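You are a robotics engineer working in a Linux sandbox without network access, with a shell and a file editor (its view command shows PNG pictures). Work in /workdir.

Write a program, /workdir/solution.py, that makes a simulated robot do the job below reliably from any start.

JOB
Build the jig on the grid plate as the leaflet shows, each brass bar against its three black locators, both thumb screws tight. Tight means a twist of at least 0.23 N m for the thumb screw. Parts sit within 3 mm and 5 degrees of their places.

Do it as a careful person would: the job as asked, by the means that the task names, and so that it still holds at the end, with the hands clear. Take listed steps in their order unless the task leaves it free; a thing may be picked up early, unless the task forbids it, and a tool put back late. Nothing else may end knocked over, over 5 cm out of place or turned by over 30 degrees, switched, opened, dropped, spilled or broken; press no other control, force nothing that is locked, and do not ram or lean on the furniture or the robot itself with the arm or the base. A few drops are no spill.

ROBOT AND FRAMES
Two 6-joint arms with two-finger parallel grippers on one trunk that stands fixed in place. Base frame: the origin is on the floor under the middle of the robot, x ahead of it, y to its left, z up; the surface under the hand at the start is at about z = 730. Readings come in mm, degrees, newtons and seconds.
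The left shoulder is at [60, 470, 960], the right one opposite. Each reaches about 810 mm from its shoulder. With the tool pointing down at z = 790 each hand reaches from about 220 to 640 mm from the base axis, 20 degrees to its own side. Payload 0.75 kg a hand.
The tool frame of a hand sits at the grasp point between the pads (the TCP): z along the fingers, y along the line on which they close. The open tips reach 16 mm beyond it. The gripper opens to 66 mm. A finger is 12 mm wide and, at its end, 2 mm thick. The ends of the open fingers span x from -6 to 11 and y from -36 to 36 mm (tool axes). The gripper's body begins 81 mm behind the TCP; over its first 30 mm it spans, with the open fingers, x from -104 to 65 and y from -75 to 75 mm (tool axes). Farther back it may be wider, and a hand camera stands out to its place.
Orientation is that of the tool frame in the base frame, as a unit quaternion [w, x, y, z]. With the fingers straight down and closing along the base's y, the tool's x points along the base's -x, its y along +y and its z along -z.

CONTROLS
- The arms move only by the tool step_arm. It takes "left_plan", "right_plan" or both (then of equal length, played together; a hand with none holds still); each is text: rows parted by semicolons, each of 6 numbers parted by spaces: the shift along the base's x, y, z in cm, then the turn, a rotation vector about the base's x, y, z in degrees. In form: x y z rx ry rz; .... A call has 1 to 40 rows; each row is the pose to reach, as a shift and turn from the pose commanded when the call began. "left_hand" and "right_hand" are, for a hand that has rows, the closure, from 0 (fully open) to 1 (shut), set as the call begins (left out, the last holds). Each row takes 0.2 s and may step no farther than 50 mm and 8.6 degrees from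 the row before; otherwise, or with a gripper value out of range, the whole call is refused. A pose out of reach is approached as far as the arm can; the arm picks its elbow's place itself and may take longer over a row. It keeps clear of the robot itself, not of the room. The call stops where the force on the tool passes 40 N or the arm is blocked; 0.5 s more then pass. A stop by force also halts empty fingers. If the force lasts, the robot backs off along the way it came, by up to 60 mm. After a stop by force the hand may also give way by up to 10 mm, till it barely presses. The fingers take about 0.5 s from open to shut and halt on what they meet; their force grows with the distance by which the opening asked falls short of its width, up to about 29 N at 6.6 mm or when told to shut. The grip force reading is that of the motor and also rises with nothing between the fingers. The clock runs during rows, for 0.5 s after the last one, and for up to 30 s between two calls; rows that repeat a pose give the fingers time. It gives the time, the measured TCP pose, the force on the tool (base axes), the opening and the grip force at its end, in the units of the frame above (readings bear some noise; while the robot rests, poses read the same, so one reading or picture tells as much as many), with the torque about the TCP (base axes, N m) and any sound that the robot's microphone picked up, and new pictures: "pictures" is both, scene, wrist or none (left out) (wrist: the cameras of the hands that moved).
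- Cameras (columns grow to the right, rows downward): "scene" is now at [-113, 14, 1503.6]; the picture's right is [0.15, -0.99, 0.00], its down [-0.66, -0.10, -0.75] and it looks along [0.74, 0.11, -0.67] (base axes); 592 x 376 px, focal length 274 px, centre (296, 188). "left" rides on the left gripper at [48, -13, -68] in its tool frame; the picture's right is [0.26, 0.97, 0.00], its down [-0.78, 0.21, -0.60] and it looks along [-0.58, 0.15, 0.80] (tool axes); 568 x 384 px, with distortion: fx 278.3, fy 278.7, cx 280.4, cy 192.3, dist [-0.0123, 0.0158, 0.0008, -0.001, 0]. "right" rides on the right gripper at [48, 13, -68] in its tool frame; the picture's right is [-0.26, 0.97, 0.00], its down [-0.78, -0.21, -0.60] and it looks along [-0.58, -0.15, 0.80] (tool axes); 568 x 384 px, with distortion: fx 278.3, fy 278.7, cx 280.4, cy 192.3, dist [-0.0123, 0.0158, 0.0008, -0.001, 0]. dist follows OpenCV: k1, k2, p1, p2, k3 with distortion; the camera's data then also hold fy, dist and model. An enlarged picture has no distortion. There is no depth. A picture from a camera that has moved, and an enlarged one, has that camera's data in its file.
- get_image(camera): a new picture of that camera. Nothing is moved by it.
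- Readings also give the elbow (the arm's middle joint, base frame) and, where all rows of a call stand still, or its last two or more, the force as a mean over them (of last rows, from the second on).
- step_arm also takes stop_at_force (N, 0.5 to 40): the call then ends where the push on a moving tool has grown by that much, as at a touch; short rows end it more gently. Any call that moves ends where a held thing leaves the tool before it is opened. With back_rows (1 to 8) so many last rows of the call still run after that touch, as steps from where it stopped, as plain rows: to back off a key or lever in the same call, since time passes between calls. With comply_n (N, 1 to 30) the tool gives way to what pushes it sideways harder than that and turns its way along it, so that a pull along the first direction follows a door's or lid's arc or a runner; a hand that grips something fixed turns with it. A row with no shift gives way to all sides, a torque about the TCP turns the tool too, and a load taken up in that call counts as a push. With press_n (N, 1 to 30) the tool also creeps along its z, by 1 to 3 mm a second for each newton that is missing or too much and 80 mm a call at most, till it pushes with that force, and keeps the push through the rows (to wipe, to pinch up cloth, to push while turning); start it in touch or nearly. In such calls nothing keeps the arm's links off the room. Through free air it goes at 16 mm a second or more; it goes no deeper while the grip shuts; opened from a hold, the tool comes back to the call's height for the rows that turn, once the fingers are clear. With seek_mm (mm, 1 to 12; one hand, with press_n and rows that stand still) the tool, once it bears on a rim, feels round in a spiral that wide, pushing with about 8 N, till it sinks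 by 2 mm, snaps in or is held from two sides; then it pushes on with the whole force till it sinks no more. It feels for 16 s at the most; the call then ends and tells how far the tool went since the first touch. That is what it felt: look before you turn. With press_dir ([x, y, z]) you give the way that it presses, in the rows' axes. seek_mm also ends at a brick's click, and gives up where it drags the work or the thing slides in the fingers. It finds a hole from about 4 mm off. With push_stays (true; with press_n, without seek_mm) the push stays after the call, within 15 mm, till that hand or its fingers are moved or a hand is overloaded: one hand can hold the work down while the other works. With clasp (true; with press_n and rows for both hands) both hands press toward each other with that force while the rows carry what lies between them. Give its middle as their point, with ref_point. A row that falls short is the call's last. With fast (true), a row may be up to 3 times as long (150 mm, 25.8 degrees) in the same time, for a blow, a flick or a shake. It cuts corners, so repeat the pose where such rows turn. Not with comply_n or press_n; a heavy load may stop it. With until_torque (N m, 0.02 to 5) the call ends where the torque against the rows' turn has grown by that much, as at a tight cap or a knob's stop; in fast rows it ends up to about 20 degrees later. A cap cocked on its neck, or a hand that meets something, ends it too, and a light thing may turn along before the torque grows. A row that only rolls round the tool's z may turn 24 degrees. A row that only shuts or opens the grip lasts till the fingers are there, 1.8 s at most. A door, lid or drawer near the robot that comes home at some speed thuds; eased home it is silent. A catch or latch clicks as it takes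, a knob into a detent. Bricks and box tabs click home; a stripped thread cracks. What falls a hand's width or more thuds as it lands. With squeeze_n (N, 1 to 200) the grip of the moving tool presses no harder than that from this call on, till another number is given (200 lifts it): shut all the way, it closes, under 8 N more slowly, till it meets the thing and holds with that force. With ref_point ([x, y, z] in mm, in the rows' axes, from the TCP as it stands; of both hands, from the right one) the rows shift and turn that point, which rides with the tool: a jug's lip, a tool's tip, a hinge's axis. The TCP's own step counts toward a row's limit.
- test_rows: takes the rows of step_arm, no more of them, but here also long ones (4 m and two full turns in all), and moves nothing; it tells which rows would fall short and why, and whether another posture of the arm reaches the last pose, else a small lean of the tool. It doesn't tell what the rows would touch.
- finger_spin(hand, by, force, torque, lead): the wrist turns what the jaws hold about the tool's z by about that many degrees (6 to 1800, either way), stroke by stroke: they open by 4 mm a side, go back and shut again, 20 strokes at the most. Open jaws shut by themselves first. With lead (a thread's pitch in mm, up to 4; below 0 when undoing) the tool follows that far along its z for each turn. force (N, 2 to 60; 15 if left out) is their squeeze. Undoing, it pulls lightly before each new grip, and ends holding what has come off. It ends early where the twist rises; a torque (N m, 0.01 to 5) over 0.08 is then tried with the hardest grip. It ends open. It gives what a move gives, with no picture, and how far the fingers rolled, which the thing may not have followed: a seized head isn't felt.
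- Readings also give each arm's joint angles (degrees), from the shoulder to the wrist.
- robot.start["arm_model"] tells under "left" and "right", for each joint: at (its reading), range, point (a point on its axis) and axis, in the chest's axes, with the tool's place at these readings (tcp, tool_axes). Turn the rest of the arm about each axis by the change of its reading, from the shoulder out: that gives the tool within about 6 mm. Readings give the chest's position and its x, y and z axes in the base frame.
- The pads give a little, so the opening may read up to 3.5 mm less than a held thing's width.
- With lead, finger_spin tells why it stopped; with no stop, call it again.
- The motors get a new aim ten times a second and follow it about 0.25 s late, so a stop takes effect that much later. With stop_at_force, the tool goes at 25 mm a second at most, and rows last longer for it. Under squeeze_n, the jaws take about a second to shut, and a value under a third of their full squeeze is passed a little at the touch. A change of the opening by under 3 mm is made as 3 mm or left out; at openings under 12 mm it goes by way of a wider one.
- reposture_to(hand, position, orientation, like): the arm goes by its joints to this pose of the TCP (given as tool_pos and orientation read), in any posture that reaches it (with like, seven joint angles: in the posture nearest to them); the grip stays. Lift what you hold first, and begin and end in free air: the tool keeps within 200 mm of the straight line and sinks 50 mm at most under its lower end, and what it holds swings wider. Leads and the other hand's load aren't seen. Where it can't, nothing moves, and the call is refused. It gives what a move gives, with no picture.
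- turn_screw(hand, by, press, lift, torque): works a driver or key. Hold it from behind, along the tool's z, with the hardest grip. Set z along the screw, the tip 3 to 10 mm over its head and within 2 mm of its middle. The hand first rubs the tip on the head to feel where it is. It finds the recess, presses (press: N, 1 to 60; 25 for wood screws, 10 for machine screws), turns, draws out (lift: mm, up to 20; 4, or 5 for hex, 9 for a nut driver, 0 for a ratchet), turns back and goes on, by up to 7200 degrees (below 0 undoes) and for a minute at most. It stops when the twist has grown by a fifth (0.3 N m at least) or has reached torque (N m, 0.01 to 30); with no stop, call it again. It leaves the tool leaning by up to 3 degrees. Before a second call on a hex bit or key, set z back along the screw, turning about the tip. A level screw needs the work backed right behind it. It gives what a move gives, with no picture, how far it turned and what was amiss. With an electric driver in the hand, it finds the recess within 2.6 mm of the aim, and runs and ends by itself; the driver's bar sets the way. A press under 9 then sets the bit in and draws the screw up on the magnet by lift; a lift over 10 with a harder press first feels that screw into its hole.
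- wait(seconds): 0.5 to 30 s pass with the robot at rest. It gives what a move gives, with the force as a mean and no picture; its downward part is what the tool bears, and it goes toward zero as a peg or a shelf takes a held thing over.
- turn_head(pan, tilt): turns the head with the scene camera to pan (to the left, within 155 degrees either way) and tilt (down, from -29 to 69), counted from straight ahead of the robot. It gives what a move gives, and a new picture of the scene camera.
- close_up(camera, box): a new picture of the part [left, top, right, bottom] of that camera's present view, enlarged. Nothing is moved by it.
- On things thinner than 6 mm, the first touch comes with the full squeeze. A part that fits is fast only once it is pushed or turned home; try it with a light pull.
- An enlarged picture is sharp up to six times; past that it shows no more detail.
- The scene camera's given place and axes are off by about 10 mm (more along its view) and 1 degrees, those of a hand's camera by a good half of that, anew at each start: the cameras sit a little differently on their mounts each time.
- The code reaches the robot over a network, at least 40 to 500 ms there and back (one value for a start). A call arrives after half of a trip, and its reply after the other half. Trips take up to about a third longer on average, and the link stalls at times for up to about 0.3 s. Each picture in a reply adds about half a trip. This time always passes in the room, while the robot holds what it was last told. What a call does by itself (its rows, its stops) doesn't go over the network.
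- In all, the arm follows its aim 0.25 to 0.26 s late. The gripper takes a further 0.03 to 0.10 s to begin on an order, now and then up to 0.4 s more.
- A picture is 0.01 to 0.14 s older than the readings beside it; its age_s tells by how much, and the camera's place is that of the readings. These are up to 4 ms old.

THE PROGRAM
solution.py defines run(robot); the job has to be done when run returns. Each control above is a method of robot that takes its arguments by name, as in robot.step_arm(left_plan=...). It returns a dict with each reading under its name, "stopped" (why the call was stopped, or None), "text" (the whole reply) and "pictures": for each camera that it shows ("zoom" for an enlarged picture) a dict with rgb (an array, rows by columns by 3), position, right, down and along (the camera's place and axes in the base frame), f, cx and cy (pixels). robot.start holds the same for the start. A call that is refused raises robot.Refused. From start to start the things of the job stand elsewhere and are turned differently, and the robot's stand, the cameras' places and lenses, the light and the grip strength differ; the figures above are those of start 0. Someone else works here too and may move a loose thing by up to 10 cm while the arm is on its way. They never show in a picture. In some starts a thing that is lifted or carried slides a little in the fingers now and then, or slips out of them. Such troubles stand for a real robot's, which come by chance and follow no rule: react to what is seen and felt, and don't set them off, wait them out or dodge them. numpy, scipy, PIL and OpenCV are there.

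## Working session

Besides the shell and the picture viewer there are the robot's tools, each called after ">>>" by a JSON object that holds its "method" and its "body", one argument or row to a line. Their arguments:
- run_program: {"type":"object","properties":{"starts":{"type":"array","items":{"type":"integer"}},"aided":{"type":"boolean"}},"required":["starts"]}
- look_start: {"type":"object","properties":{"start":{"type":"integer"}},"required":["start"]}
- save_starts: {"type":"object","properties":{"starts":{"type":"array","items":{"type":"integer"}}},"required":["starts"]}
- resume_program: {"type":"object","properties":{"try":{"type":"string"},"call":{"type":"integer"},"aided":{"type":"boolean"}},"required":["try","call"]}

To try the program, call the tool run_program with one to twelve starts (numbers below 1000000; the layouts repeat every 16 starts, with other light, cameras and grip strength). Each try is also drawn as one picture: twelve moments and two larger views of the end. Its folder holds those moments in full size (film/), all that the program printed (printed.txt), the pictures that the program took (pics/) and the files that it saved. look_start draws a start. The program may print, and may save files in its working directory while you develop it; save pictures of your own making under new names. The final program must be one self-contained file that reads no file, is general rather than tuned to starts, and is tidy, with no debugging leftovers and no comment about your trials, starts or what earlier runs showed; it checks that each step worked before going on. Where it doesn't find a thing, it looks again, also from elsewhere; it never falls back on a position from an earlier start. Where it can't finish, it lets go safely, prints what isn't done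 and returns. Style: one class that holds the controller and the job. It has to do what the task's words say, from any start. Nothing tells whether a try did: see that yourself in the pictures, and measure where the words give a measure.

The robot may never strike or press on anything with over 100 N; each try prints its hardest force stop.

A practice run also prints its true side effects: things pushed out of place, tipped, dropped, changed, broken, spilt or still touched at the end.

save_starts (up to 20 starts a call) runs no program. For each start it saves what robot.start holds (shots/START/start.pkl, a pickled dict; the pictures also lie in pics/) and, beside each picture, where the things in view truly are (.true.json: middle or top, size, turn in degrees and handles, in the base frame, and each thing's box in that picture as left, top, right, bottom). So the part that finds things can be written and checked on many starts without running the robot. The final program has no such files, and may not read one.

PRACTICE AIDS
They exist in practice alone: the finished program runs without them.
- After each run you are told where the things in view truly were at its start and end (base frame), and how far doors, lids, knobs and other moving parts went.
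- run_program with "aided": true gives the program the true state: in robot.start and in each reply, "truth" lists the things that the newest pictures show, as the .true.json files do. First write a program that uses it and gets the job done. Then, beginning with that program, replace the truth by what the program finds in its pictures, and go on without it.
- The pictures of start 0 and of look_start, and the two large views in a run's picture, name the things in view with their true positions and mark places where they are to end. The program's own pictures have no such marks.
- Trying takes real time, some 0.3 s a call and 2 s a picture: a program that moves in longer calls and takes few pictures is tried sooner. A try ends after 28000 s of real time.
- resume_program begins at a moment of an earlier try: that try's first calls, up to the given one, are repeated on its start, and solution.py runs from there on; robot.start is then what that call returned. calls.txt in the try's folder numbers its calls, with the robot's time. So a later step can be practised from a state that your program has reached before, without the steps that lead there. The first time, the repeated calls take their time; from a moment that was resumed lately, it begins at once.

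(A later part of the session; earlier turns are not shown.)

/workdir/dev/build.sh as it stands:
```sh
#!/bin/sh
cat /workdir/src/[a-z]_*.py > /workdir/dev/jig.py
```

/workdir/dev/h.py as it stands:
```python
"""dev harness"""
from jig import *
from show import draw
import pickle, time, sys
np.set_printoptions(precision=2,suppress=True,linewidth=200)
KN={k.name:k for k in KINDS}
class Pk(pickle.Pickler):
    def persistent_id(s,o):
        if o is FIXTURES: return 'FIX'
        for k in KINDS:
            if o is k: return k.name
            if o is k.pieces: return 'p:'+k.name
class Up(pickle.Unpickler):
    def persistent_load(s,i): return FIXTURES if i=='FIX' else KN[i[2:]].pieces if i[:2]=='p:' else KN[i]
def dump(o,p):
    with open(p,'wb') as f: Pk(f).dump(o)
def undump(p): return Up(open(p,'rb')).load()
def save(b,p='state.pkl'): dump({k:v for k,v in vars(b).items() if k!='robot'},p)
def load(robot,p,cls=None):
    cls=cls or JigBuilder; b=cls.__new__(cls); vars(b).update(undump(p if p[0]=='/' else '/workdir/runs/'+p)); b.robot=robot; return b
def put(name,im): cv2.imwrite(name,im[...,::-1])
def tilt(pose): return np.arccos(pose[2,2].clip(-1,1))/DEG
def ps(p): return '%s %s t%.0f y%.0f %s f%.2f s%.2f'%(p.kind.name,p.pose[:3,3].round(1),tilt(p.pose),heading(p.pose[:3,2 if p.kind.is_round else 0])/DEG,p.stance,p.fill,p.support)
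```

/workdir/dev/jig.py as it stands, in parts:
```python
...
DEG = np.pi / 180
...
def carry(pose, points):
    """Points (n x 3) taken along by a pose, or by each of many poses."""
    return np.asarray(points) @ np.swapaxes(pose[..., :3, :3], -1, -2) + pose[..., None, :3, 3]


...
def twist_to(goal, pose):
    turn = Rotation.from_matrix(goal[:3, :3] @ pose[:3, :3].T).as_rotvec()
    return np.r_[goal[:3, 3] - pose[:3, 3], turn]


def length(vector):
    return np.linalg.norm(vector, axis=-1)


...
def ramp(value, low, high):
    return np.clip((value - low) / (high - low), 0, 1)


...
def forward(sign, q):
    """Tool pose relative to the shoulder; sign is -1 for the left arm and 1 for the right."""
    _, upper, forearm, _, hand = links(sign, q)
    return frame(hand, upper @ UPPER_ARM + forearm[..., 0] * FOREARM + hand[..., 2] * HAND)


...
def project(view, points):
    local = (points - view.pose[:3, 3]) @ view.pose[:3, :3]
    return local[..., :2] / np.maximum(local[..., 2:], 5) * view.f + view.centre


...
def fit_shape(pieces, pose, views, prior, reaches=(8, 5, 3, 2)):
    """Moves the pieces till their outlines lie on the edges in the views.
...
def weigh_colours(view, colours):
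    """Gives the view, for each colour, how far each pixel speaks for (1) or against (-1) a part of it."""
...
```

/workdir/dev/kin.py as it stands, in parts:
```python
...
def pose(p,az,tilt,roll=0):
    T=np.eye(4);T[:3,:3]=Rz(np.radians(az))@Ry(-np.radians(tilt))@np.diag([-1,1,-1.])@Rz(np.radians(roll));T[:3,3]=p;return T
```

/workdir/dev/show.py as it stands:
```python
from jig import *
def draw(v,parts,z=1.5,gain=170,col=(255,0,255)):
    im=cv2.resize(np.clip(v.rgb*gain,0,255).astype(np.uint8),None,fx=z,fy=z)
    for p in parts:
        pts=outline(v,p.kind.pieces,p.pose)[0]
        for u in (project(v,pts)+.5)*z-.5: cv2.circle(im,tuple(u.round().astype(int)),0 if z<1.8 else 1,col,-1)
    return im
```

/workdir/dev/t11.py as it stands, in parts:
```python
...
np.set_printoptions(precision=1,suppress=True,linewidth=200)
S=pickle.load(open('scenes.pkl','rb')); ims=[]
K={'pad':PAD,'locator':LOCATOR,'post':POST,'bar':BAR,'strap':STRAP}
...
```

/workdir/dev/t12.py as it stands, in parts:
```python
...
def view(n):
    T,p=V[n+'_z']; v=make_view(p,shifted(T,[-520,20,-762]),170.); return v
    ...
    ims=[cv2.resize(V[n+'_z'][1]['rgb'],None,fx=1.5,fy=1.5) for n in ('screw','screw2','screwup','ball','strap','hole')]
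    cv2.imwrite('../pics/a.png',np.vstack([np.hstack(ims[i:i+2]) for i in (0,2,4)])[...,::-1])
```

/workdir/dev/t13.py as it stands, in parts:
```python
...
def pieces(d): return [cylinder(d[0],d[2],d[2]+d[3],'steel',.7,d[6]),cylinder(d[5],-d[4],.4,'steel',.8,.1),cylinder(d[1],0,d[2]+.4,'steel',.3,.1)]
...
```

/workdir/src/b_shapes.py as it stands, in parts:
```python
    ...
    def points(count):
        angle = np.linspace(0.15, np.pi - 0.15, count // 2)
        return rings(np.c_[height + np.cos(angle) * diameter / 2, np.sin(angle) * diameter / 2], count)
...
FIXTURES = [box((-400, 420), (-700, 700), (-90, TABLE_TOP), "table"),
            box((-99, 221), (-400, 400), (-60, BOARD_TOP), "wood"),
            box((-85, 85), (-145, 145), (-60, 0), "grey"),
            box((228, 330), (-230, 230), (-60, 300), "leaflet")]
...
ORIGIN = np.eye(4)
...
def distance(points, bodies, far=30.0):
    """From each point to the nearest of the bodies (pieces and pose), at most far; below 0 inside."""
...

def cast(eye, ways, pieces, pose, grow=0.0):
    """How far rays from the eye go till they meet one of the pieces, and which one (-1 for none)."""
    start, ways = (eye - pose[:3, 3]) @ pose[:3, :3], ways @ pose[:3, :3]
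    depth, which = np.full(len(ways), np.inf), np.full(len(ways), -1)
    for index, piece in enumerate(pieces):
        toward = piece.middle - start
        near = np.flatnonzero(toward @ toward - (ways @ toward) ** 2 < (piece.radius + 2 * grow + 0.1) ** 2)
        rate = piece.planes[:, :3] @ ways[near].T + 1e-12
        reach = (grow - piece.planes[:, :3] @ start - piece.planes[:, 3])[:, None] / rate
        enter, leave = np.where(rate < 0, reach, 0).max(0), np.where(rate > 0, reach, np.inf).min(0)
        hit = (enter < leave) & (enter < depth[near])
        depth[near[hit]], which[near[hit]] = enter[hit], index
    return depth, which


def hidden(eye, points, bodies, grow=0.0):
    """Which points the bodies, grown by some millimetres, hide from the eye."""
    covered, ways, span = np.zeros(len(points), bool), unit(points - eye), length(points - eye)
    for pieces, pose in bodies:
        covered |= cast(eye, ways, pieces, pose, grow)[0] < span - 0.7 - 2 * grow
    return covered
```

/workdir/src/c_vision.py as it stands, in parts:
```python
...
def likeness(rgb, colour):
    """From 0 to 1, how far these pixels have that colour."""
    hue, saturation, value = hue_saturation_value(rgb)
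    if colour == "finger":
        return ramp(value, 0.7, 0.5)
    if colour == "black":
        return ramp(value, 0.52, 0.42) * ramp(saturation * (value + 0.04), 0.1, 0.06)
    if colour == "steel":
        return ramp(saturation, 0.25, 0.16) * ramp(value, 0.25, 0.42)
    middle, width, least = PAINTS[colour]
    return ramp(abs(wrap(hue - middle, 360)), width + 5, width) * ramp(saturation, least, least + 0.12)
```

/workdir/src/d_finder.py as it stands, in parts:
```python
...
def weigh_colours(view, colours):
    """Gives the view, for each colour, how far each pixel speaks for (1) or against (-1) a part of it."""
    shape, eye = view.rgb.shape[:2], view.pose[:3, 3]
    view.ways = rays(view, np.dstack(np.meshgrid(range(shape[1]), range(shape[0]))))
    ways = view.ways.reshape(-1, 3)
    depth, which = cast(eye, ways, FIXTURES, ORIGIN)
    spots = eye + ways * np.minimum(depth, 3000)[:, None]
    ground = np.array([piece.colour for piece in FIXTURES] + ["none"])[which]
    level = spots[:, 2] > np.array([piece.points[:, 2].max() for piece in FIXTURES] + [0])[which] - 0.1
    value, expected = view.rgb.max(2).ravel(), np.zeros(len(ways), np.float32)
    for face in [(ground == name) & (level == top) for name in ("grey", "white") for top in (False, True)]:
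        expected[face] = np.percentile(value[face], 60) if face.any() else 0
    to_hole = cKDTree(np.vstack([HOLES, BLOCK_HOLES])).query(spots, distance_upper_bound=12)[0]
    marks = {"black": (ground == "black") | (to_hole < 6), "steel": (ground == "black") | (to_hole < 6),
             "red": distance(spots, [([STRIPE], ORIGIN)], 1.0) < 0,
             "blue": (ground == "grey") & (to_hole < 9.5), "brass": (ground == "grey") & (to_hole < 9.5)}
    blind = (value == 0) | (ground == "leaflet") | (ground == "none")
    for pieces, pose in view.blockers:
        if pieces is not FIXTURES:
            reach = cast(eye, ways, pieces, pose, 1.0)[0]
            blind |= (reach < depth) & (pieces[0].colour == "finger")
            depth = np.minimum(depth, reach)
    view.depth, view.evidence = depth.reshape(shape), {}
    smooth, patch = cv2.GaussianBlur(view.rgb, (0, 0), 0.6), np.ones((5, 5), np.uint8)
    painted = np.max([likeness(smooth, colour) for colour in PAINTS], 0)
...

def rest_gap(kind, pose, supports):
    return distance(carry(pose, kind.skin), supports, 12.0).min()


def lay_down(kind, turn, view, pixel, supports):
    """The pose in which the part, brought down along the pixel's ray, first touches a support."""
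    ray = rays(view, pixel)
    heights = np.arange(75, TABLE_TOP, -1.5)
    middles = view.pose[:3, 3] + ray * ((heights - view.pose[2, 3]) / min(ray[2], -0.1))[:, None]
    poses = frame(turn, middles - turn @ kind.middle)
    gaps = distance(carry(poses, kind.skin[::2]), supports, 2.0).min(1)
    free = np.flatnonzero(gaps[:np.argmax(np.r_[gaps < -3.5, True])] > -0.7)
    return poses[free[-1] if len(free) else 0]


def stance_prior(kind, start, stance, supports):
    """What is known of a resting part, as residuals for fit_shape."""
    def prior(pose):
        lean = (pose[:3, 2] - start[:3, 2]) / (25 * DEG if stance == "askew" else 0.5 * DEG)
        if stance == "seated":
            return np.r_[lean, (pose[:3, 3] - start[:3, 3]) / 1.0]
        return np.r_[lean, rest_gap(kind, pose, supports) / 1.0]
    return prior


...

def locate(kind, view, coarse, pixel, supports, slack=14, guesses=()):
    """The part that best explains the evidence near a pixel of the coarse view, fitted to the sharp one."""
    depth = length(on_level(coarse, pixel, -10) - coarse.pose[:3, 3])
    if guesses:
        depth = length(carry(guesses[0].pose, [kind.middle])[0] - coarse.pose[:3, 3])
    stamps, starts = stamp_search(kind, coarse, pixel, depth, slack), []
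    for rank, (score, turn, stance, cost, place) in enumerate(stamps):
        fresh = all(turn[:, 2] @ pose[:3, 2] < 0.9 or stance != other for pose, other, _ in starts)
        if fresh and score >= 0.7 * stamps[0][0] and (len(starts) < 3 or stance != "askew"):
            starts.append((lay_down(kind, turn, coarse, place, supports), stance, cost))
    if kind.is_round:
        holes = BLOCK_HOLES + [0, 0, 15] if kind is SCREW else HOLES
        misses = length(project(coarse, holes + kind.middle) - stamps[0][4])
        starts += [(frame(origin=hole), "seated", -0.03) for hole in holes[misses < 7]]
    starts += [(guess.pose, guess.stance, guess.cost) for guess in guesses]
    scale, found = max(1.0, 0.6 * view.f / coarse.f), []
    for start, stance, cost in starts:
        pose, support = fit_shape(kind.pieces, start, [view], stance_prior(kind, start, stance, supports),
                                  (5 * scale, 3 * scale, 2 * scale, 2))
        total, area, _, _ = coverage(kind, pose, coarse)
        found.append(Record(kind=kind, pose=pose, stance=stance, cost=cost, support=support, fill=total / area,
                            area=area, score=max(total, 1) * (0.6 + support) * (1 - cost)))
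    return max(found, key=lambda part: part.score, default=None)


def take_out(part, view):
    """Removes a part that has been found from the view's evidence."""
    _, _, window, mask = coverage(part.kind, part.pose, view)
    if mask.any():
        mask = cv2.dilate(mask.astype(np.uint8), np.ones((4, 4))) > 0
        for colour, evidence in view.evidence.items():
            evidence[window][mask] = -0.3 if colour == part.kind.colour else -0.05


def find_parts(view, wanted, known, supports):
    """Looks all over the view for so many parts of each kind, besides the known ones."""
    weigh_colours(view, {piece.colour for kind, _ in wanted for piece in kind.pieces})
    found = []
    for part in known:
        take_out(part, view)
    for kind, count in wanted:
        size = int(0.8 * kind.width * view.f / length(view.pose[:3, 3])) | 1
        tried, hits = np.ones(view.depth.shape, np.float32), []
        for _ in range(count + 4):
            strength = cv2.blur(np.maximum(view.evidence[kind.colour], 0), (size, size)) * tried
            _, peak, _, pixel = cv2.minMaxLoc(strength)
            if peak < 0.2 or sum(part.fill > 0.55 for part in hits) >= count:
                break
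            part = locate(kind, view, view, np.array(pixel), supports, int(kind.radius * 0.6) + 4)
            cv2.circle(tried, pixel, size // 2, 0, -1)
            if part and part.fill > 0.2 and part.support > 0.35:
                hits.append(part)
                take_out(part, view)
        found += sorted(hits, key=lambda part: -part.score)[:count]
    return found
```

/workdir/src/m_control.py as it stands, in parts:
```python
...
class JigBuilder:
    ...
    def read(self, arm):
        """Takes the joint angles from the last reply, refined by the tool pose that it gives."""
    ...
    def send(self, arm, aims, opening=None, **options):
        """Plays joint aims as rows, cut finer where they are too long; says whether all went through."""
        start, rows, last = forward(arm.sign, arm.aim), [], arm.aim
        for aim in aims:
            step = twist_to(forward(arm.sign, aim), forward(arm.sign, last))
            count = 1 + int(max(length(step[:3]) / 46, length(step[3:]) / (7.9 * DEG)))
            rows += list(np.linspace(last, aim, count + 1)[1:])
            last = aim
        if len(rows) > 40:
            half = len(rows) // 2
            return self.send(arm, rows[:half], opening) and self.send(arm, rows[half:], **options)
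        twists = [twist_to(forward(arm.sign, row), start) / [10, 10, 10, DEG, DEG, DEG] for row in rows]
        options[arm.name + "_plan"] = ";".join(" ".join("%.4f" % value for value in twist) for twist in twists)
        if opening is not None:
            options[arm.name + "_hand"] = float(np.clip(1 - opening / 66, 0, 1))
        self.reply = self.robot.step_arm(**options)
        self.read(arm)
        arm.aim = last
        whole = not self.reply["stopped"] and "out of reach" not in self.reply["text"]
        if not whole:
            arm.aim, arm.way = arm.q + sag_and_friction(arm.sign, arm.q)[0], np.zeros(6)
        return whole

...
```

>>> {"method": "resume_program", "body": {
  "try": "runs/015_start5",
  "call": 42,
  "aided": true
}}

```text
start 5: the program crashed; ended at 143 s after 4 calls; force stops 0; side effects: none; picture: runs/016_start5/film.png
truly, at the start (base frame, mm): rest pad middle [459.0, 170.0, 756.0], turned -90.0 degrees; rest pad middle [384.0, 54.0, 742.0], turned 177.0 degrees; locator middle [521.0, 170.0, 763.0], turned -90.0 degrees; locator middle [489.0, 230.0, 763.0], turned 127.0 degrees; locator middle [521.0, 290.0, 763.0], turned -90.0 degrees; heel post middle [394.0, 284.0, 750.0], turned 91.0 degrees; brass bar middle [624.0, 190.0, 750.0], turned -90.0 degrees; strap clamp middle [656.0, 299.0, 748.0], turned -108.0 degrees; rest pad middle [388.0, -373.0, 742.0], turned -60.0 degrees; rest pad middle [479.0, -428.0, 742.0], turned -86.0 degrees; locator middle [521.0, -210.0, 763.0], turned -90.0 degrees; locator middle [403.0, -249.0, 749.0], turned -106.0 degrees; locator middle [521.0, -330.0, 763.0], turned -90.0 degrees; heel post middle [375.0, -184.0, 750.0], turned 169.0 degrees; brass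 bar middle [624.0, -230.0, 750.0], turned -90.0 degrees; strap clamp middle [681.0, -320.0, 748.0], turned 31.0 degrees
truly, at the end (base frame, mm): rest pad middle [384.0, 54.0, 742.0], turned 177.0 degrees; locator middle [521.0, 170.0, 763.0], turned -90.0 degrees; locator middle [521.0, 290.0, 763.0], turned -90.0 degrees; heel post middle [394.0, 284.0, 750.0], turned 91.0 degrees; brass bar middle [624.0, 190.0, 750.0], turned -90.0 degrees; strap clamp middle [656.0, 299.0, 748.0], turned -108.0 degrees; rest pad middle [388.0, -373.0, 742.0], turned -60.0 degrees; rest pad middle [479.0, -428.0, 742.0], turned -86.0 degrees; locator middle [521.0, -210.0, 763.0], turned -90.0 degrees; locator middle [403.0, -249.0, 749.0], turned -106.0 degrees; locator middle [521.0, -330.0, 763.0], turned -90.0 degrees; heel post middle [375.0, -184.0, 750.0], turned 169.0 degrees; brass bar middle [624.0, -230.0, 750.0], turned -90.0 degrees; strap clamp middle [681.0, -320.0, 748.0], turned 31.0 degrees; datum ball middle [387.0, 211.0, 754.0], turned 23.0 degrees; setting post middle [374.0, -111.0, 756.0], turned 150.0 degrees
bar [ 106.2 -210.2  -20. ] t0 y-0 level f0.85 s0.92
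brass bar [106.1 210.3 -20. ] t0 y0 level f0.87 s0.87
strap [138.6 319.9 -20.1] t0 y72 level f0.90 s0.95
strap [ 163.6 -300.7  -20.1] t0 y30 level f0.89 s0.95
pad [-130.1 -354.   -19.1] t18 y144 askew f0.94 s0.88
pad [-126.9   74.8  -21.8] t60 y-175 askew f0.94 s0.88
pad [ -39.6 -408.6  -20. ] t0 y-80 level f0.64 s0.73
pad [-60.4 190.1  -5.6] t0 y-2 seated f0.45 s0.78
heel post [-144.1 -164.3  -20. ] t0 y147 level f0.78 s0.83
heel post [-124.8  304.2  -20.1] t0 y-169 level f0.73 s0.78
red pin [-144.9  -91.2  -20.1] t0 y120 level f0.67 s0.84
datum ball [-131.8  230.9  -19.8] t3 y-174 askew f0.73 s0.64
locator [-18.2 254.7   4.1] t77 y-160 askew f0.76 s0.81
locator [-102.6 -235.6  -13.4] t76 y155 askew f0.67 s0.81
locator [   1.8 -190.2   -5.4] t0 y2 seated f0.62 s0.85
locator [  1.9 190.2  -5.3] t0 y-19 seated f0.62 s0.86
locator [  11.  -314.9    7.7] t81 y153 askew f0.63 s0.87
locator [  1.8 310.2  -5.3] t0 y-1 seated f0.59 s0.83
plan left 1.59 154.61299396388654 40.0 0.18
pad [-126.9   74.8  -21.8] t60 y-175 askew f0.94 s0.88 -> pad [-135.    71.8  -18.3] t13 y85 askew f0.95 s0.90
Traceback (most recent call last):
  File "solution.py", line 23, in run
    goal=frame(origin=(-30,60,0)); a=pick(b,part,goal)
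                                     ~~~~^^^^^^^^^^^^^
  File "solution.py", line 9, in pick
    b.glide(a,shifted(plan.tool,[0,0,22]),opening=plan.opening,hold=2); b.settle(a,shifted(plan.tool,[0,0,22]),1.5)
                                                                        ~~~~~~~~^^^^^^^^^^^^^^^^^^^^^^^^^^^^^^^^^^^
  File "/workdir/dev/jig.py", line 1070, in settle
    self.follow(arm, [self.joints_for(arm, goal)], hold=2)
    ~~~~~~~~~~~^^^^^^^^^^^^^^^^^^^^^^^^^^^^^^^^^^^^^^^^^^^
  File "/workdir/dev/jig.py", line 842, in follow
    whole = self.send(arm, aims + aims[-1:] * hold, **options)
  File "/workdir/dev/jig.py", line 826, in send
    self.reply = self.robot.step_arm(**options)
                 ~~~~~~~~~~~~~~~~~~~^^^^^^^^^^^
Refused: row 1 steps farther than a row can; nothing moved
```

```bash
cd /workdir; cat runs/016_start5/calls.txt | tail -6; python3 -c "
import cv2,numpy as np
a=cv2.imread('runs/016_start5/p_look.png')[::-1,::-1]; b=cv2.imread('runs/016_start5/film.png')[600:]
h=np.zeros((a.shape[0]+b.shape[0],1280,3),np.uint8); h[:a.shape[0],:a.shape[1]]=a; h[a.shape[0]:]=b; cv2.imwrite('pics/a.png',h)"
```

```text
40 115.8 s step_arm
41 119.2 s step_arm
42 123.6 s step_arm
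43 135.1 s step_arm
44 140.8 s step_arm
45 143.0 s step_arm
```

View /workdir/pics/a.png

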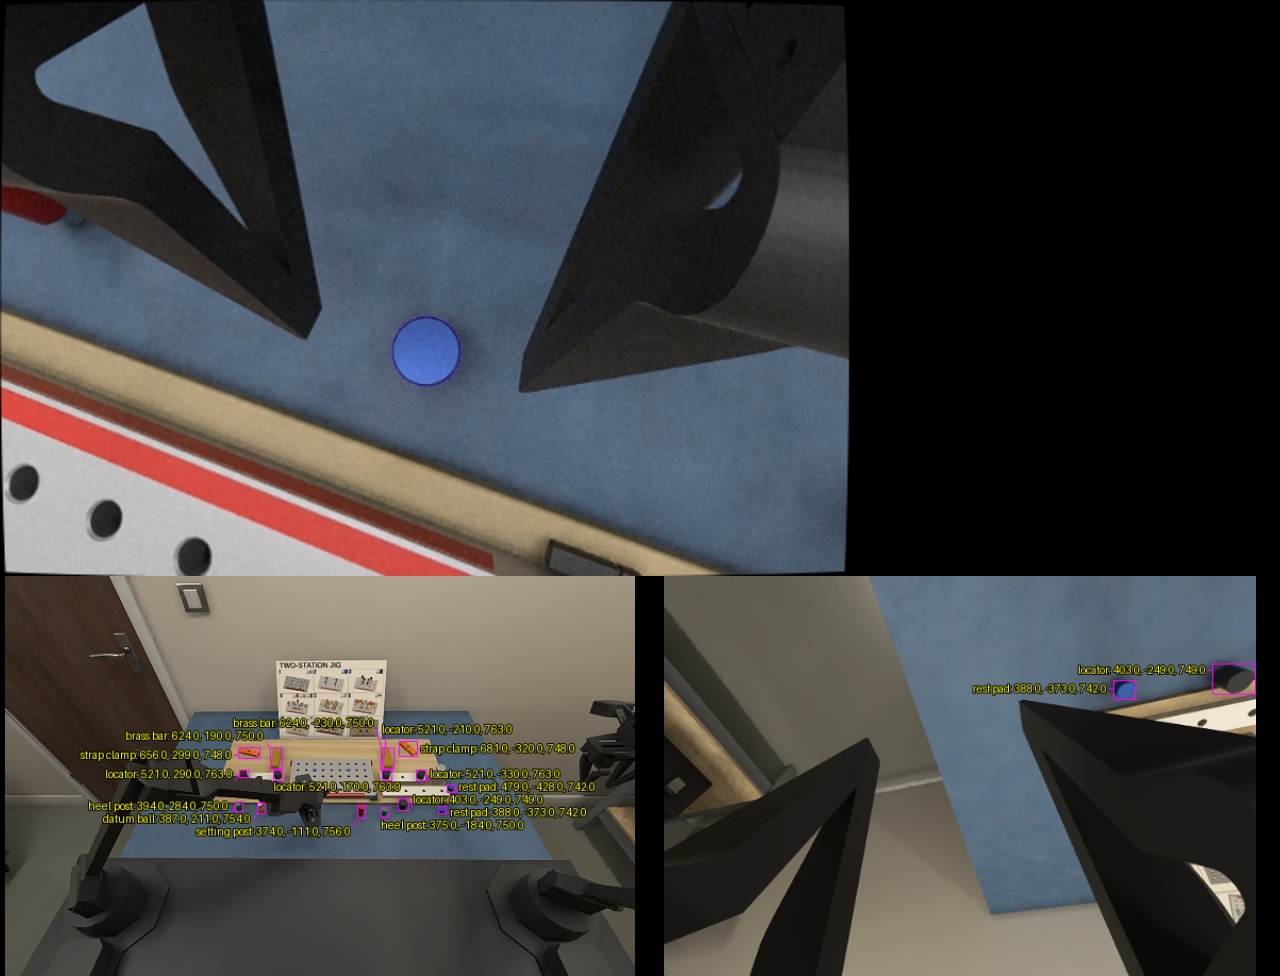

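```bash
cd /workdir; python3 - <<'E'
p='src/m_control.py'; s=open(p).read()
old=s[s.index("        start, rows, last = forward(arm.sign, arm.aim), [], arm.aim"):s.index("        if len(rows) > 40:")]
new='''        start, rows, pending = forward(arm.sign, arm.aim), [arm.aim], list(aims)
        while pending:
            step = twist_to(forward(arm.sign, pending[0]), forward(arm.sign, rows[-1]))
            if length(step[:3]) > 48 or length(step[3:]) > 8.3 * DEG:
                pending.insert(0, (rows[-1] + pending[0]) / 2)
            else:
                rows.append(pending.pop(0))
        rows = rows[1:]
'''
s=s.replace(old,new).replace("        arm.aim = last\n        whole = not","        arm.aim = rows[-1]\n        whole = not")
open(p,'w').write(s)

p='src/b_shapes.py'; s=open(p).read()
old=s[s.index("def cast("):s.index("def hidden(")]
new='''def cast(eye, ways, pieces, pose, grow=0.0):
    """How far rays from the eye go till they meet a piece, which one (-1 for none) and its normal there."""
    start, ways = (eye - pose[:3, 3]) @ pose[:3, :3], ways @ pose[:3, :3]
    depth, which, normals = np.full(len(ways), np.inf), np.full(len(ways), -1), np.zeros(ways.shape)
    for index, piece in enumerate(pieces):
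        toward = piece.middle - start
        near = np.flatnonzero(toward @ toward - (ways @ toward) ** 2 < (piece.radius + 2 * grow + 0.1) ** 2)
        rate = piece.planes[:, :3] @ ways[near].T + 1e-12
        reach = (grow - piece.planes[:, :3] @ start - piece.planes[:, 3])[:, None] / rate
        entries = np.where(rate < 0, reach, 0)
        enter, leave = entries.max(0), np.where(rate > 0, reach, np.inf).min(0)
        hit = (enter < leave) & (enter < depth[near])
        depth[near[hit]], which[near[hit]] = enter[hit], index
        normals[near[hit]] = piece.planes[entries[:, hit].argmax(0), :3]
    return depth, which, normals @ pose[:3, :3].T


'''
s=s.replace(old,new); open(p,'w').write(s)

p='src/d_finder.py'; s=open(p).read()
s=s.replace("depth, which = cast(eye, ways, FIXTURES, ORIGIN)","depth, which, normals = cast(eye, ways, FIXTURES, ORIGIN)")
s=s.replace("    level = spots[:, 2] > np.array([piece.points[:, 2].max() for piece in FIXTURES] + [0])[which] - 0.1\n","    level = normals[:, 2] > 0.5\n")
old=s[s.index("def rest_gap("):s.index("def lay_down(")]
s=s.replace(old,"")
old=s[s.index("def stance_prior("):s.index("def locate(")]
new='''def rest_gaps(kind, pose, stance, supports):
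    """How far the part is from touching a support; one that is askew has to lean its body on one."""
    gaps = distance(carry(pose, kind.skin), supports, 12.0)
    return np.array([gaps.min(), gaps[:len(kind.pieces[0].skin)].min() * (stance == "askew")])


def stance_prior(kind, start, stance, supports):
    """What is known of a resting part, as residuals for fit_shape."""
    def prior(pose):
        lean = (pose[:3, 2] - start[:3, 2]) / (25 * DEG if stance == "askew" else 0.5 * DEG)
        if stance == "seated":
            return np.r_[lean, (pose[:3, 3] - start[:3, 3]) / 1.0]
        return np.r_[lean, rest_gaps(kind, pose, stance, supports) / [1.0, 1.5]]
    return prior


def coverage(kind, pose, view):
    """The evidence under the part and the area that it shows (square mm), how well its shading fits, and where."""
    pixels = project(view, carry(pose, kind.skin))
    low, high = np.maximum(pixels.min(0) - 4, 0).astype(int), np.maximum(pixels.max(0) + 6, 1).astype(int)
    window = np.s_[low[1]:high[1], low[0]:high[0]]
    shape = view.depth[window].shape
    if min(shape) < 3:
        return Record(total=0.0, area=1.0, shading=0.0, window=window, mask=np.zeros(shape, bool))
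    depth, which, normals = cast(view.pose[:3, 3], view.ways[window].reshape(-1, 3), kind.pieces, pose)
    which = np.where(depth.reshape(shape) < view.depth[window] + 1.5, which.reshape(shape), -1)
    total = sum((view.evidence[piece.colour][window][which == index] + 0.3 * (piece.colour != kind.colour)).sum()
                for index, piece in enumerate(kind.pieces))
    rim = (cv2.dilate((which >= 0).astype(np.uint8), np.ones((7, 7))) > 0) & (which < 0)
    total -= 0.5 * np.maximum(view.evidence[kind.colour][window][rim], 0).sum()
    core = cv2.erode((which == 0).astype(np.uint8), np.ones((4, 4))) > 0
    shading = 0.0
    if core.sum() > 20:
        light, upward = np.log(view.rgb[window][core].sum(1) + 0.1), normals[core.ravel(), 2]
        shading = np.cov(light, upward)[0, 1] / np.hypot(light.std(), 0.03) / np.hypot(upward.std(), 0.05)
    pixel_area = ((pose[:3, 3] - view.pose[:3, 3]) @ view.pose[:3, 2] / view.f) ** 2
    return Record(total=total * pixel_area, area=max(np.sum(which >= 0), 1) * pixel_area, shading=shading,
                  window=window, mask=which >= 0)


'''
s=s.replace(old,new)
old=s[s.index("        total, area, _, _ = coverage(kind, pose, coarse)"):s.index("    return max(found, key=lambda part: part.score")]
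new='''        seen, loose = coverage(kind, pose, coarse), length(rest_gaps(kind, pose, stance, supports)) * (stance != "seated")
        score = max(seen.total, 1) * (0.6 + support) * (1 - cost) * (1 + 0.3 * seen.shading) / (1 + (loose / 6) ** 2)
        found.append(Record(kind=kind, pose=pose, stance=stance, cost=cost, support=support,
                            fill=seen.total / seen.area, area=seen.area, shading=seen.shading, score=score))
'''
s=s.replace(old,new)
s=s.replace('''    _, _, window, mask = coverage(part.kind, part.pose, view)
    if mask.any():
        mask = cv2.dilate(mask.astype(np.uint8), np.ones((4, 4))) > 0
        for colour, evidence in view.evidence.items():
            evidence[window][mask]''','''    seen = coverage(part.kind, part.pose, view)
    if seen.mask.any():
        mask = cv2.dilate(seen.mask.astype(np.uint8), np.ones((4, 4))) > 0
        for colour, evidence in view.evidence.items():
            evidence[seen.window][mask]''')
open(p,'w').write(s)
E
dev/build.sh; cd dev; (python3 t11.py 0 1 2 3 4 5 6 7 > /tmp/a.txt &  python3 t11.py 8 9 10 11 12 13 14 15 >/tmp/b.txt; wait); cat /tmp/a.txt /tmp/b.txt
```

```text
0 n=19 5.1s || crew [ -57 -331    8] 78 f0.57 s0.47;
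1 n=18 4.8s | locator [-28. 189.] d125 tilt 0/14 f0.62 s0.91 | locator [-175.  216.] d1 tilt 179/180 f0.49 s0.77 || crew [328 634 -18] 82 f0.77 s0.38;
2 n=20 4.8s | locator [-32. 241.] d2 tilt 0/14 f0.75 s0.77 || crew [ -28 -422  -19] 78 f0.49 s0.77; crew [ 232 -262  -13] 102 f0.78 s0.44;
3 n=20 4.3s | locator [-32. 331.] d2 tilt 0/16 f0.81 s0.71 || crew [ -28 -393  -11] 81 f0.64 s0.66; crew [-124  353  -13] 101 f0.67 s0.39;
4 n=18 5.6s | locator [-32. 243.] d10 tilt 78/15 f0.71 s0.75 | locator [ -95. -181.] d2 tilt 8/0 f0.76 s0.86 | locator [   1. -250.] d9 tilt 75/0 f0.57 s0.87 | locator [ -28. -325.] d81 tilt 75/15 f0.57 s0.87 || crew [331 633 -18] 78 f0.86 s0.38;
5 n=18 5.5s | pad [-61. 190.] d1 tilt 0/0 f0.45 s0.85 ||
6 n=18 5.4s ||
7 n=18 5.1s | locator [-117.  244.] d10 tilt 80/0 f0.66 s0.84 | locator [   1. -250.] d1 tilt 0/0 f0.50 s0.82 ||
8 n=20 4.6s || crew [   1 -370   27] 0 f0.67 s0.74; crew [-38 464 -17] 88 f0.54 s0.59;
9 n=18 4.9s | pad [-61. 250.] d1 tilt 0/0 f0.42 s0.81 | strap [  41. -399.] d40 tilt 33/0 f0.27 s0.59 ||
10 n=18 4.4s | locator [ -32. -304.] d2 tilt 0/14 f0.70 s0.65 ||
11 n=18 5.1s | locator [-31. 249.] d8 tilt 73/0 f0.73 s0.80 | locator [  1. 310.] d9 tilt 73/0 f0.60 s0.88 | post [-116.  371.] d10 tilt 77/0 f0.76 s0.80 | locator [ -96. -326.] d2 tilt 9/0 f0.81 s0.88 || ball [-61 370  -6] 0 f0.44 s0.67;
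12 n=18 5.3s | locator [  1. 190.] d1 tilt 0/0 f0.30 s0.81 | locator [  1. 250.] d1 tilt 0/0 f0.49 s0.79 | locator [  1. 310.] d9 tilt 75/0 f0.61 s0.89 | locator [   1. -250.] d9 tilt 75/0 f0.59 s0.88 | locator [   1. -310.] d9 tilt 76/0 f0.62 s0.88 ||
13 n=18 5.6s | locator [  1. 190.] d1 tilt 0/0 f0.38 s0.80 | locator [ -32. -203.] d2 tilt 0/16 f0.80 s0.80 ||
14 n=19 5.3s | locator [-110.  297.] d5 tilt 106/96 f0.49 s0.50 | pad [ -61. -250.] d1 tilt 0/0 f0.49 s0.88 || crew [335 636 -18] 77 f0.73 s0.38;
15 n=19 5.2s || ball [-112  115  -20] 0 f0.47 s0.68; crew [331 629 -18] 77 f0.69 s0.38;
```

```bash
cd /workdir/dev; cat > t15.py <<'E'
from h import *
S=pickle.load(open('scenes.pkl','rb')); ims=[]
for s in map(int,sys.argv[2:]):
    v,T=S[s]; v.blockers=[(FIXTURES,ORIGIN)]; weigh_colours(v,{sys.argv[1]})
    e=v.evidence[sys.argv[1]]; im=np.dstack([np.clip(-e,0,1)*.5,np.clip(e,0,1),0*e+.1])*255
    c=project(v,np.array([-10.,0,0])).astype(int); w=np.s_[max(c[1]-170,0):c[1]+150,max(c[0]-560,0):c[0]+560]
    o=np.vstack([np.clip(v.rgb*170,0,255)[w],im[w]]).astype(np.uint8); ims.append(cv2.resize(o,(1680,int(o.shape[0]*1680/o.shape[1]))))
put('../pics/a.png',np.vstack(ims))
E
python3 t15.py steel 4 12
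```

```text
(no output)
```

View /workdir/pics/a.png

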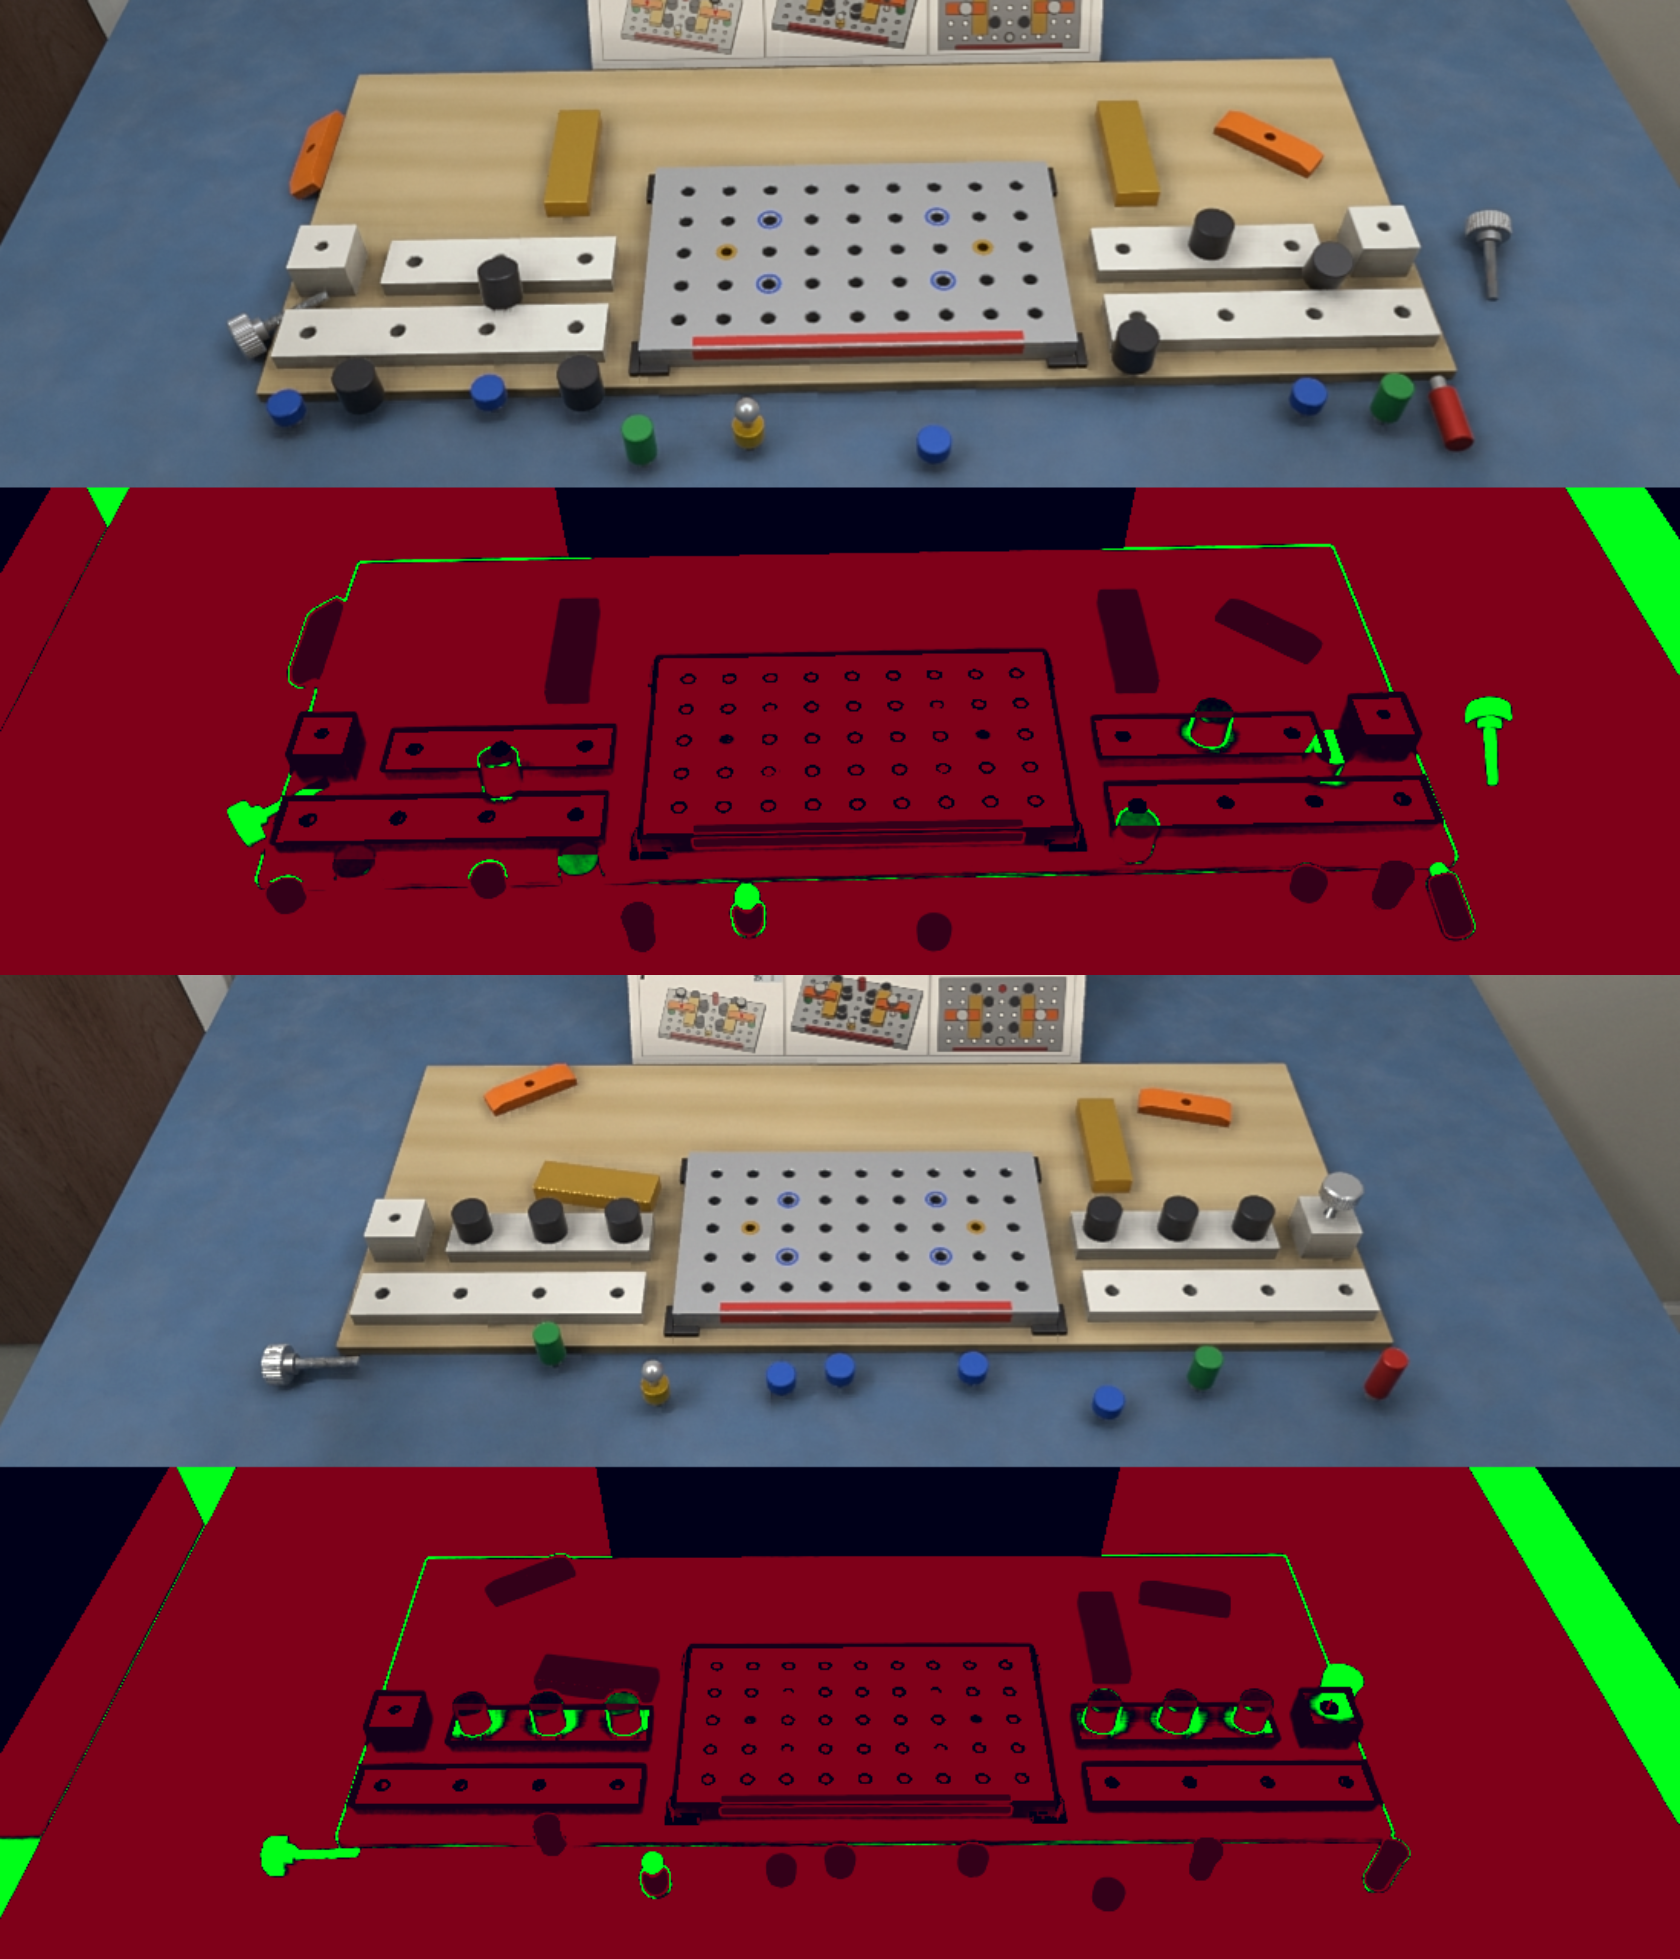

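```bash
cd /workdir; python3 - <<'E'
p='src/d_finder.py'; s=open(p).read()
s=s.replace('''blind = (value == 0) | (ground == "leaflet") | (ground == "none")''','''blind = (value == 0) | (ground == "leaflet") | (ground == "none") | (abs(spots[:, 1]) > 560)''')
s=s.replace('''        strength = cv2.blur(np.maximum(view.evidence[kind.colour], 0), (size, size)) * tried''','''        paint = np.maximum(view.evidence[kind.colour], 0)
            strength = (cv2.blur(paint, (size, size)) - 0.7 * cv2.blur(paint, (4 * size + 1,) * 2)) * tried''')
s=s.replace("    return max(found, key=lambda part: part.score, default=None)","    return sorted(found, key=lambda part: -part.score)")
s=s.replace("int(kind.radius * 0.6) + 4)\n","int(kind.radius * 0.6) + 4)[0]\n").replace("if part and part.fill","if part.fill").replace("peak < 0.2","peak < 0.15")
s=s.replace("if fresh and score >= 0.7 * stamps[0][0] and (len(starts) < 3 or stance != \"askew\"):","if fresh and score >= stamps[0][0] - 0.45 * abs(stamps[0][0]) and (len(starts) < 4 or stance != \"askew\"):")
open(p,'w').write(s)
p='src/c_vision.py'; s=open(p).read()
s=s.replace("ramp(value, 0.52, 0.42) * ramp(saturation","ramp(value, 0.62, 0.5) * ramp(saturation")
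open(p,'w').write(s)
E
dev/build.sh; cd dev; cat > t16.py <<'E'
from h import *
S=pickle.load(open('scenes.pkl','rb'))
for s,k,c in eval(sys.argv[1]):
    v,T=S[s]; v.blockers=[(FIXTURES,ORIGIN)]; weigh_colours(v,{k.colour,'steel'}); print(s,c)
    for p in locate(k,v,v,project(v,np.array(c,float)).round(),v.blockers): print('   ',ps(p),'area %d sh %.2f score %d'%(p.area,p.shading,p.score))
E
python3 t16.py "[(12,LOCATOR,(1,310,8)),(12,LOCATOR,(1,190,8)),(4,LOCATOR,(-32,243,8)),(4,LOCATOR,(-28,-325,8)),(7,LOCATOR,(-117,244,-8)),(11,POST,(-116,371,-8)),(3,LOCATOR,(-32,331,8))]"; python3 t15.py black 4 12
```

```text
12 (1, 310, 8)
    locator [ 10.4 313.8   7.5] t75 y-156 askew f0.65 s0.89 area 946 sh 0.62 score 1032
    locator [  1.6 310.1  -5.5] t0 y-11 seated f0.57 s0.78 area 1000 sh 0.85 score 1022
    locator [ -7.3 306.2   6. ] t0 y-151 level f0.54 s0.58 area 1006 sh 0.79 score 790
    locator [  2.6 310.4  20. ] t180 y34 inverted f0.47 s0.58 area 978 sh 0.77 score 654
    locator [  2.5 311.    5.2] t52 y-154 askew f0.67 s0.61 area 744 sh -0.00 score 569
    locator [-12.8 301.2   5.2] t53 y33 askew f0.53 s0.41 area 934 sh 0.12 score 491
12 (1, 190, 8)
    locator [  1.8 189.9  -5.4] t0 y-32 seated f0.55 s0.81 area 965 sh 0.86 score 974
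    locator [ 10.7 192.1   7.4] t73 y-166 askew f0.62 s0.86 area 919 sh 0.61 score 927
    locator [ -7.1 187.4   6. ] t0 y-174 level f0.51 s0.64 area 978 sh 0.79 score 762
    locator [  2.6 190.   20. ] t180 y47 inverted f0.50 s0.60 area 942 sh 0.80 score 696
    locator [  0.6 176.2   8.8] t92 y105 askew f0.59 s0.51 area 864 sh 0.77 score 683
    locator [  3.1 190.7   5.2] t51 y-165 askew f0.65 s0.59 area 734 sh 0.03 score 548
4 (-32, 243, 8)
    locator [-19.4 246.3   5.9] t82 y-163 askew f0.73 s0.73 area 976 sh 0.75 score 1140
    locator [-30.6 242.9  -6. ] t0 y-90 level f0.71 s0.73 area 981 sh 0.67 score 1107
    locator [-30.9 244.3  -3.8] t10 y-132 askew f0.75 s0.71 area 954 sh 0.63 score 1055
    locator [-31.1 242.8  20. ] t180 y49 inverted f0.67 s0.55 area 952 sh 0.55 score 838
    locator [-51.1 240.6   5.2] t50 y1 askew f0.63 s0.37 area 882 sh -0.08 score 491
4 (-28, -325, 8)
    locator [ -27.2 -324.    -6.7] t11 y-169 askew f0.75 s0.68 area 987 sh 0.82 score 1113
    locator [ -19.3 -331.4    2.1] t70 y142 askew f0.78 s0.71 area 941 sh 0.42 score 1029
    locator [ -15.8 -334.8    4.2] t104 y140 askew f0.74 s0.60 area 1026 sh 0.86 score 1006
    locator [ -18.1 -335.3    4.4] t97 y129 askew f0.72 s0.47 area 1035 sh 0.79 score 882
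    locator [ -31.  -324.6   -6. ] t0 y-173 level f0.64 s0.47 area 1025 sh 0.54 score 813
    locator [ -32.1 -323.6   20. ] t180 y-20 inverted f0.59 s0.35 area 998 sh 0.46 score 618
7 (-117, 244, -8)
    locator [-102.1  251.4  -12.9] t80 y-153 askew f0.66 s0.84 area 990 sh 0.78 score 1133
    locator [-102.6  251.1  -12.8] t79 y-154 askew f0.67 s0.85 area 979 sh 0.76 score 1106
    locator [-116.2  244.5  -20.1] t0 y-130 level f0.62 s0.77 area 1008 sh 0.93 score 1087
    locator [-115.   244.9  -20. ] t5 y-155 askew f0.67 s0.84 area 974 sh 0.91 score 989
    locator [-112.9  246.1    1.1] t180 y38 inverted f0.53 s0.64 area 969 sh 0.92 score 800
11 (-116, 371, -8)
    heel post [-101.2  381.   -12.8] t77 y-144 askew f0.76 s0.80 area 662 sh 0.77 score 821
    heel post [-114.6  371.5  -20. ] t0 y172 level f0.69 s0.73 area 691 sh 0.87 score 798
    heel post [-110.5  373.2  -19.7] t13 y-159 askew f0.82 s0.62 area 590 sh 0.79 score 594
    heel post [-98.4 383.7  -9.4] t116 y-141 askew f0.58 s0.59 area 768 sh 0.30 score 558
    heel post [-109.   375.4   -0.7] t180 y-28 inverted f0.54 s0.56 area 669 sh 0.71 score 500
3 (-32, 331, 8)
    locator [-30.9 330.9  -6. ] t0 y-76 level f0.85 s0.71 area 1009 sh 0.52 score 1294
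    locator [-31.4 332.4  -6.7] t5 y-54 askew f0.86 s0.78 area 1008 sh 0.52 score 1260
    locator [-10.8 339.7  -1.8] t97 y-161 askew f0.85 s0.74 area 996 sh 0.51 score 855
    locator [-28.4 332.2  16.3] t180 y123 inverted f0.69 s0.51 area 953 sh 0.42 score 637
    locator [-50.8 325.5   6.2] t44 y9 askew f0.69 s0.39 area 934 sh -0.13 score 490
```

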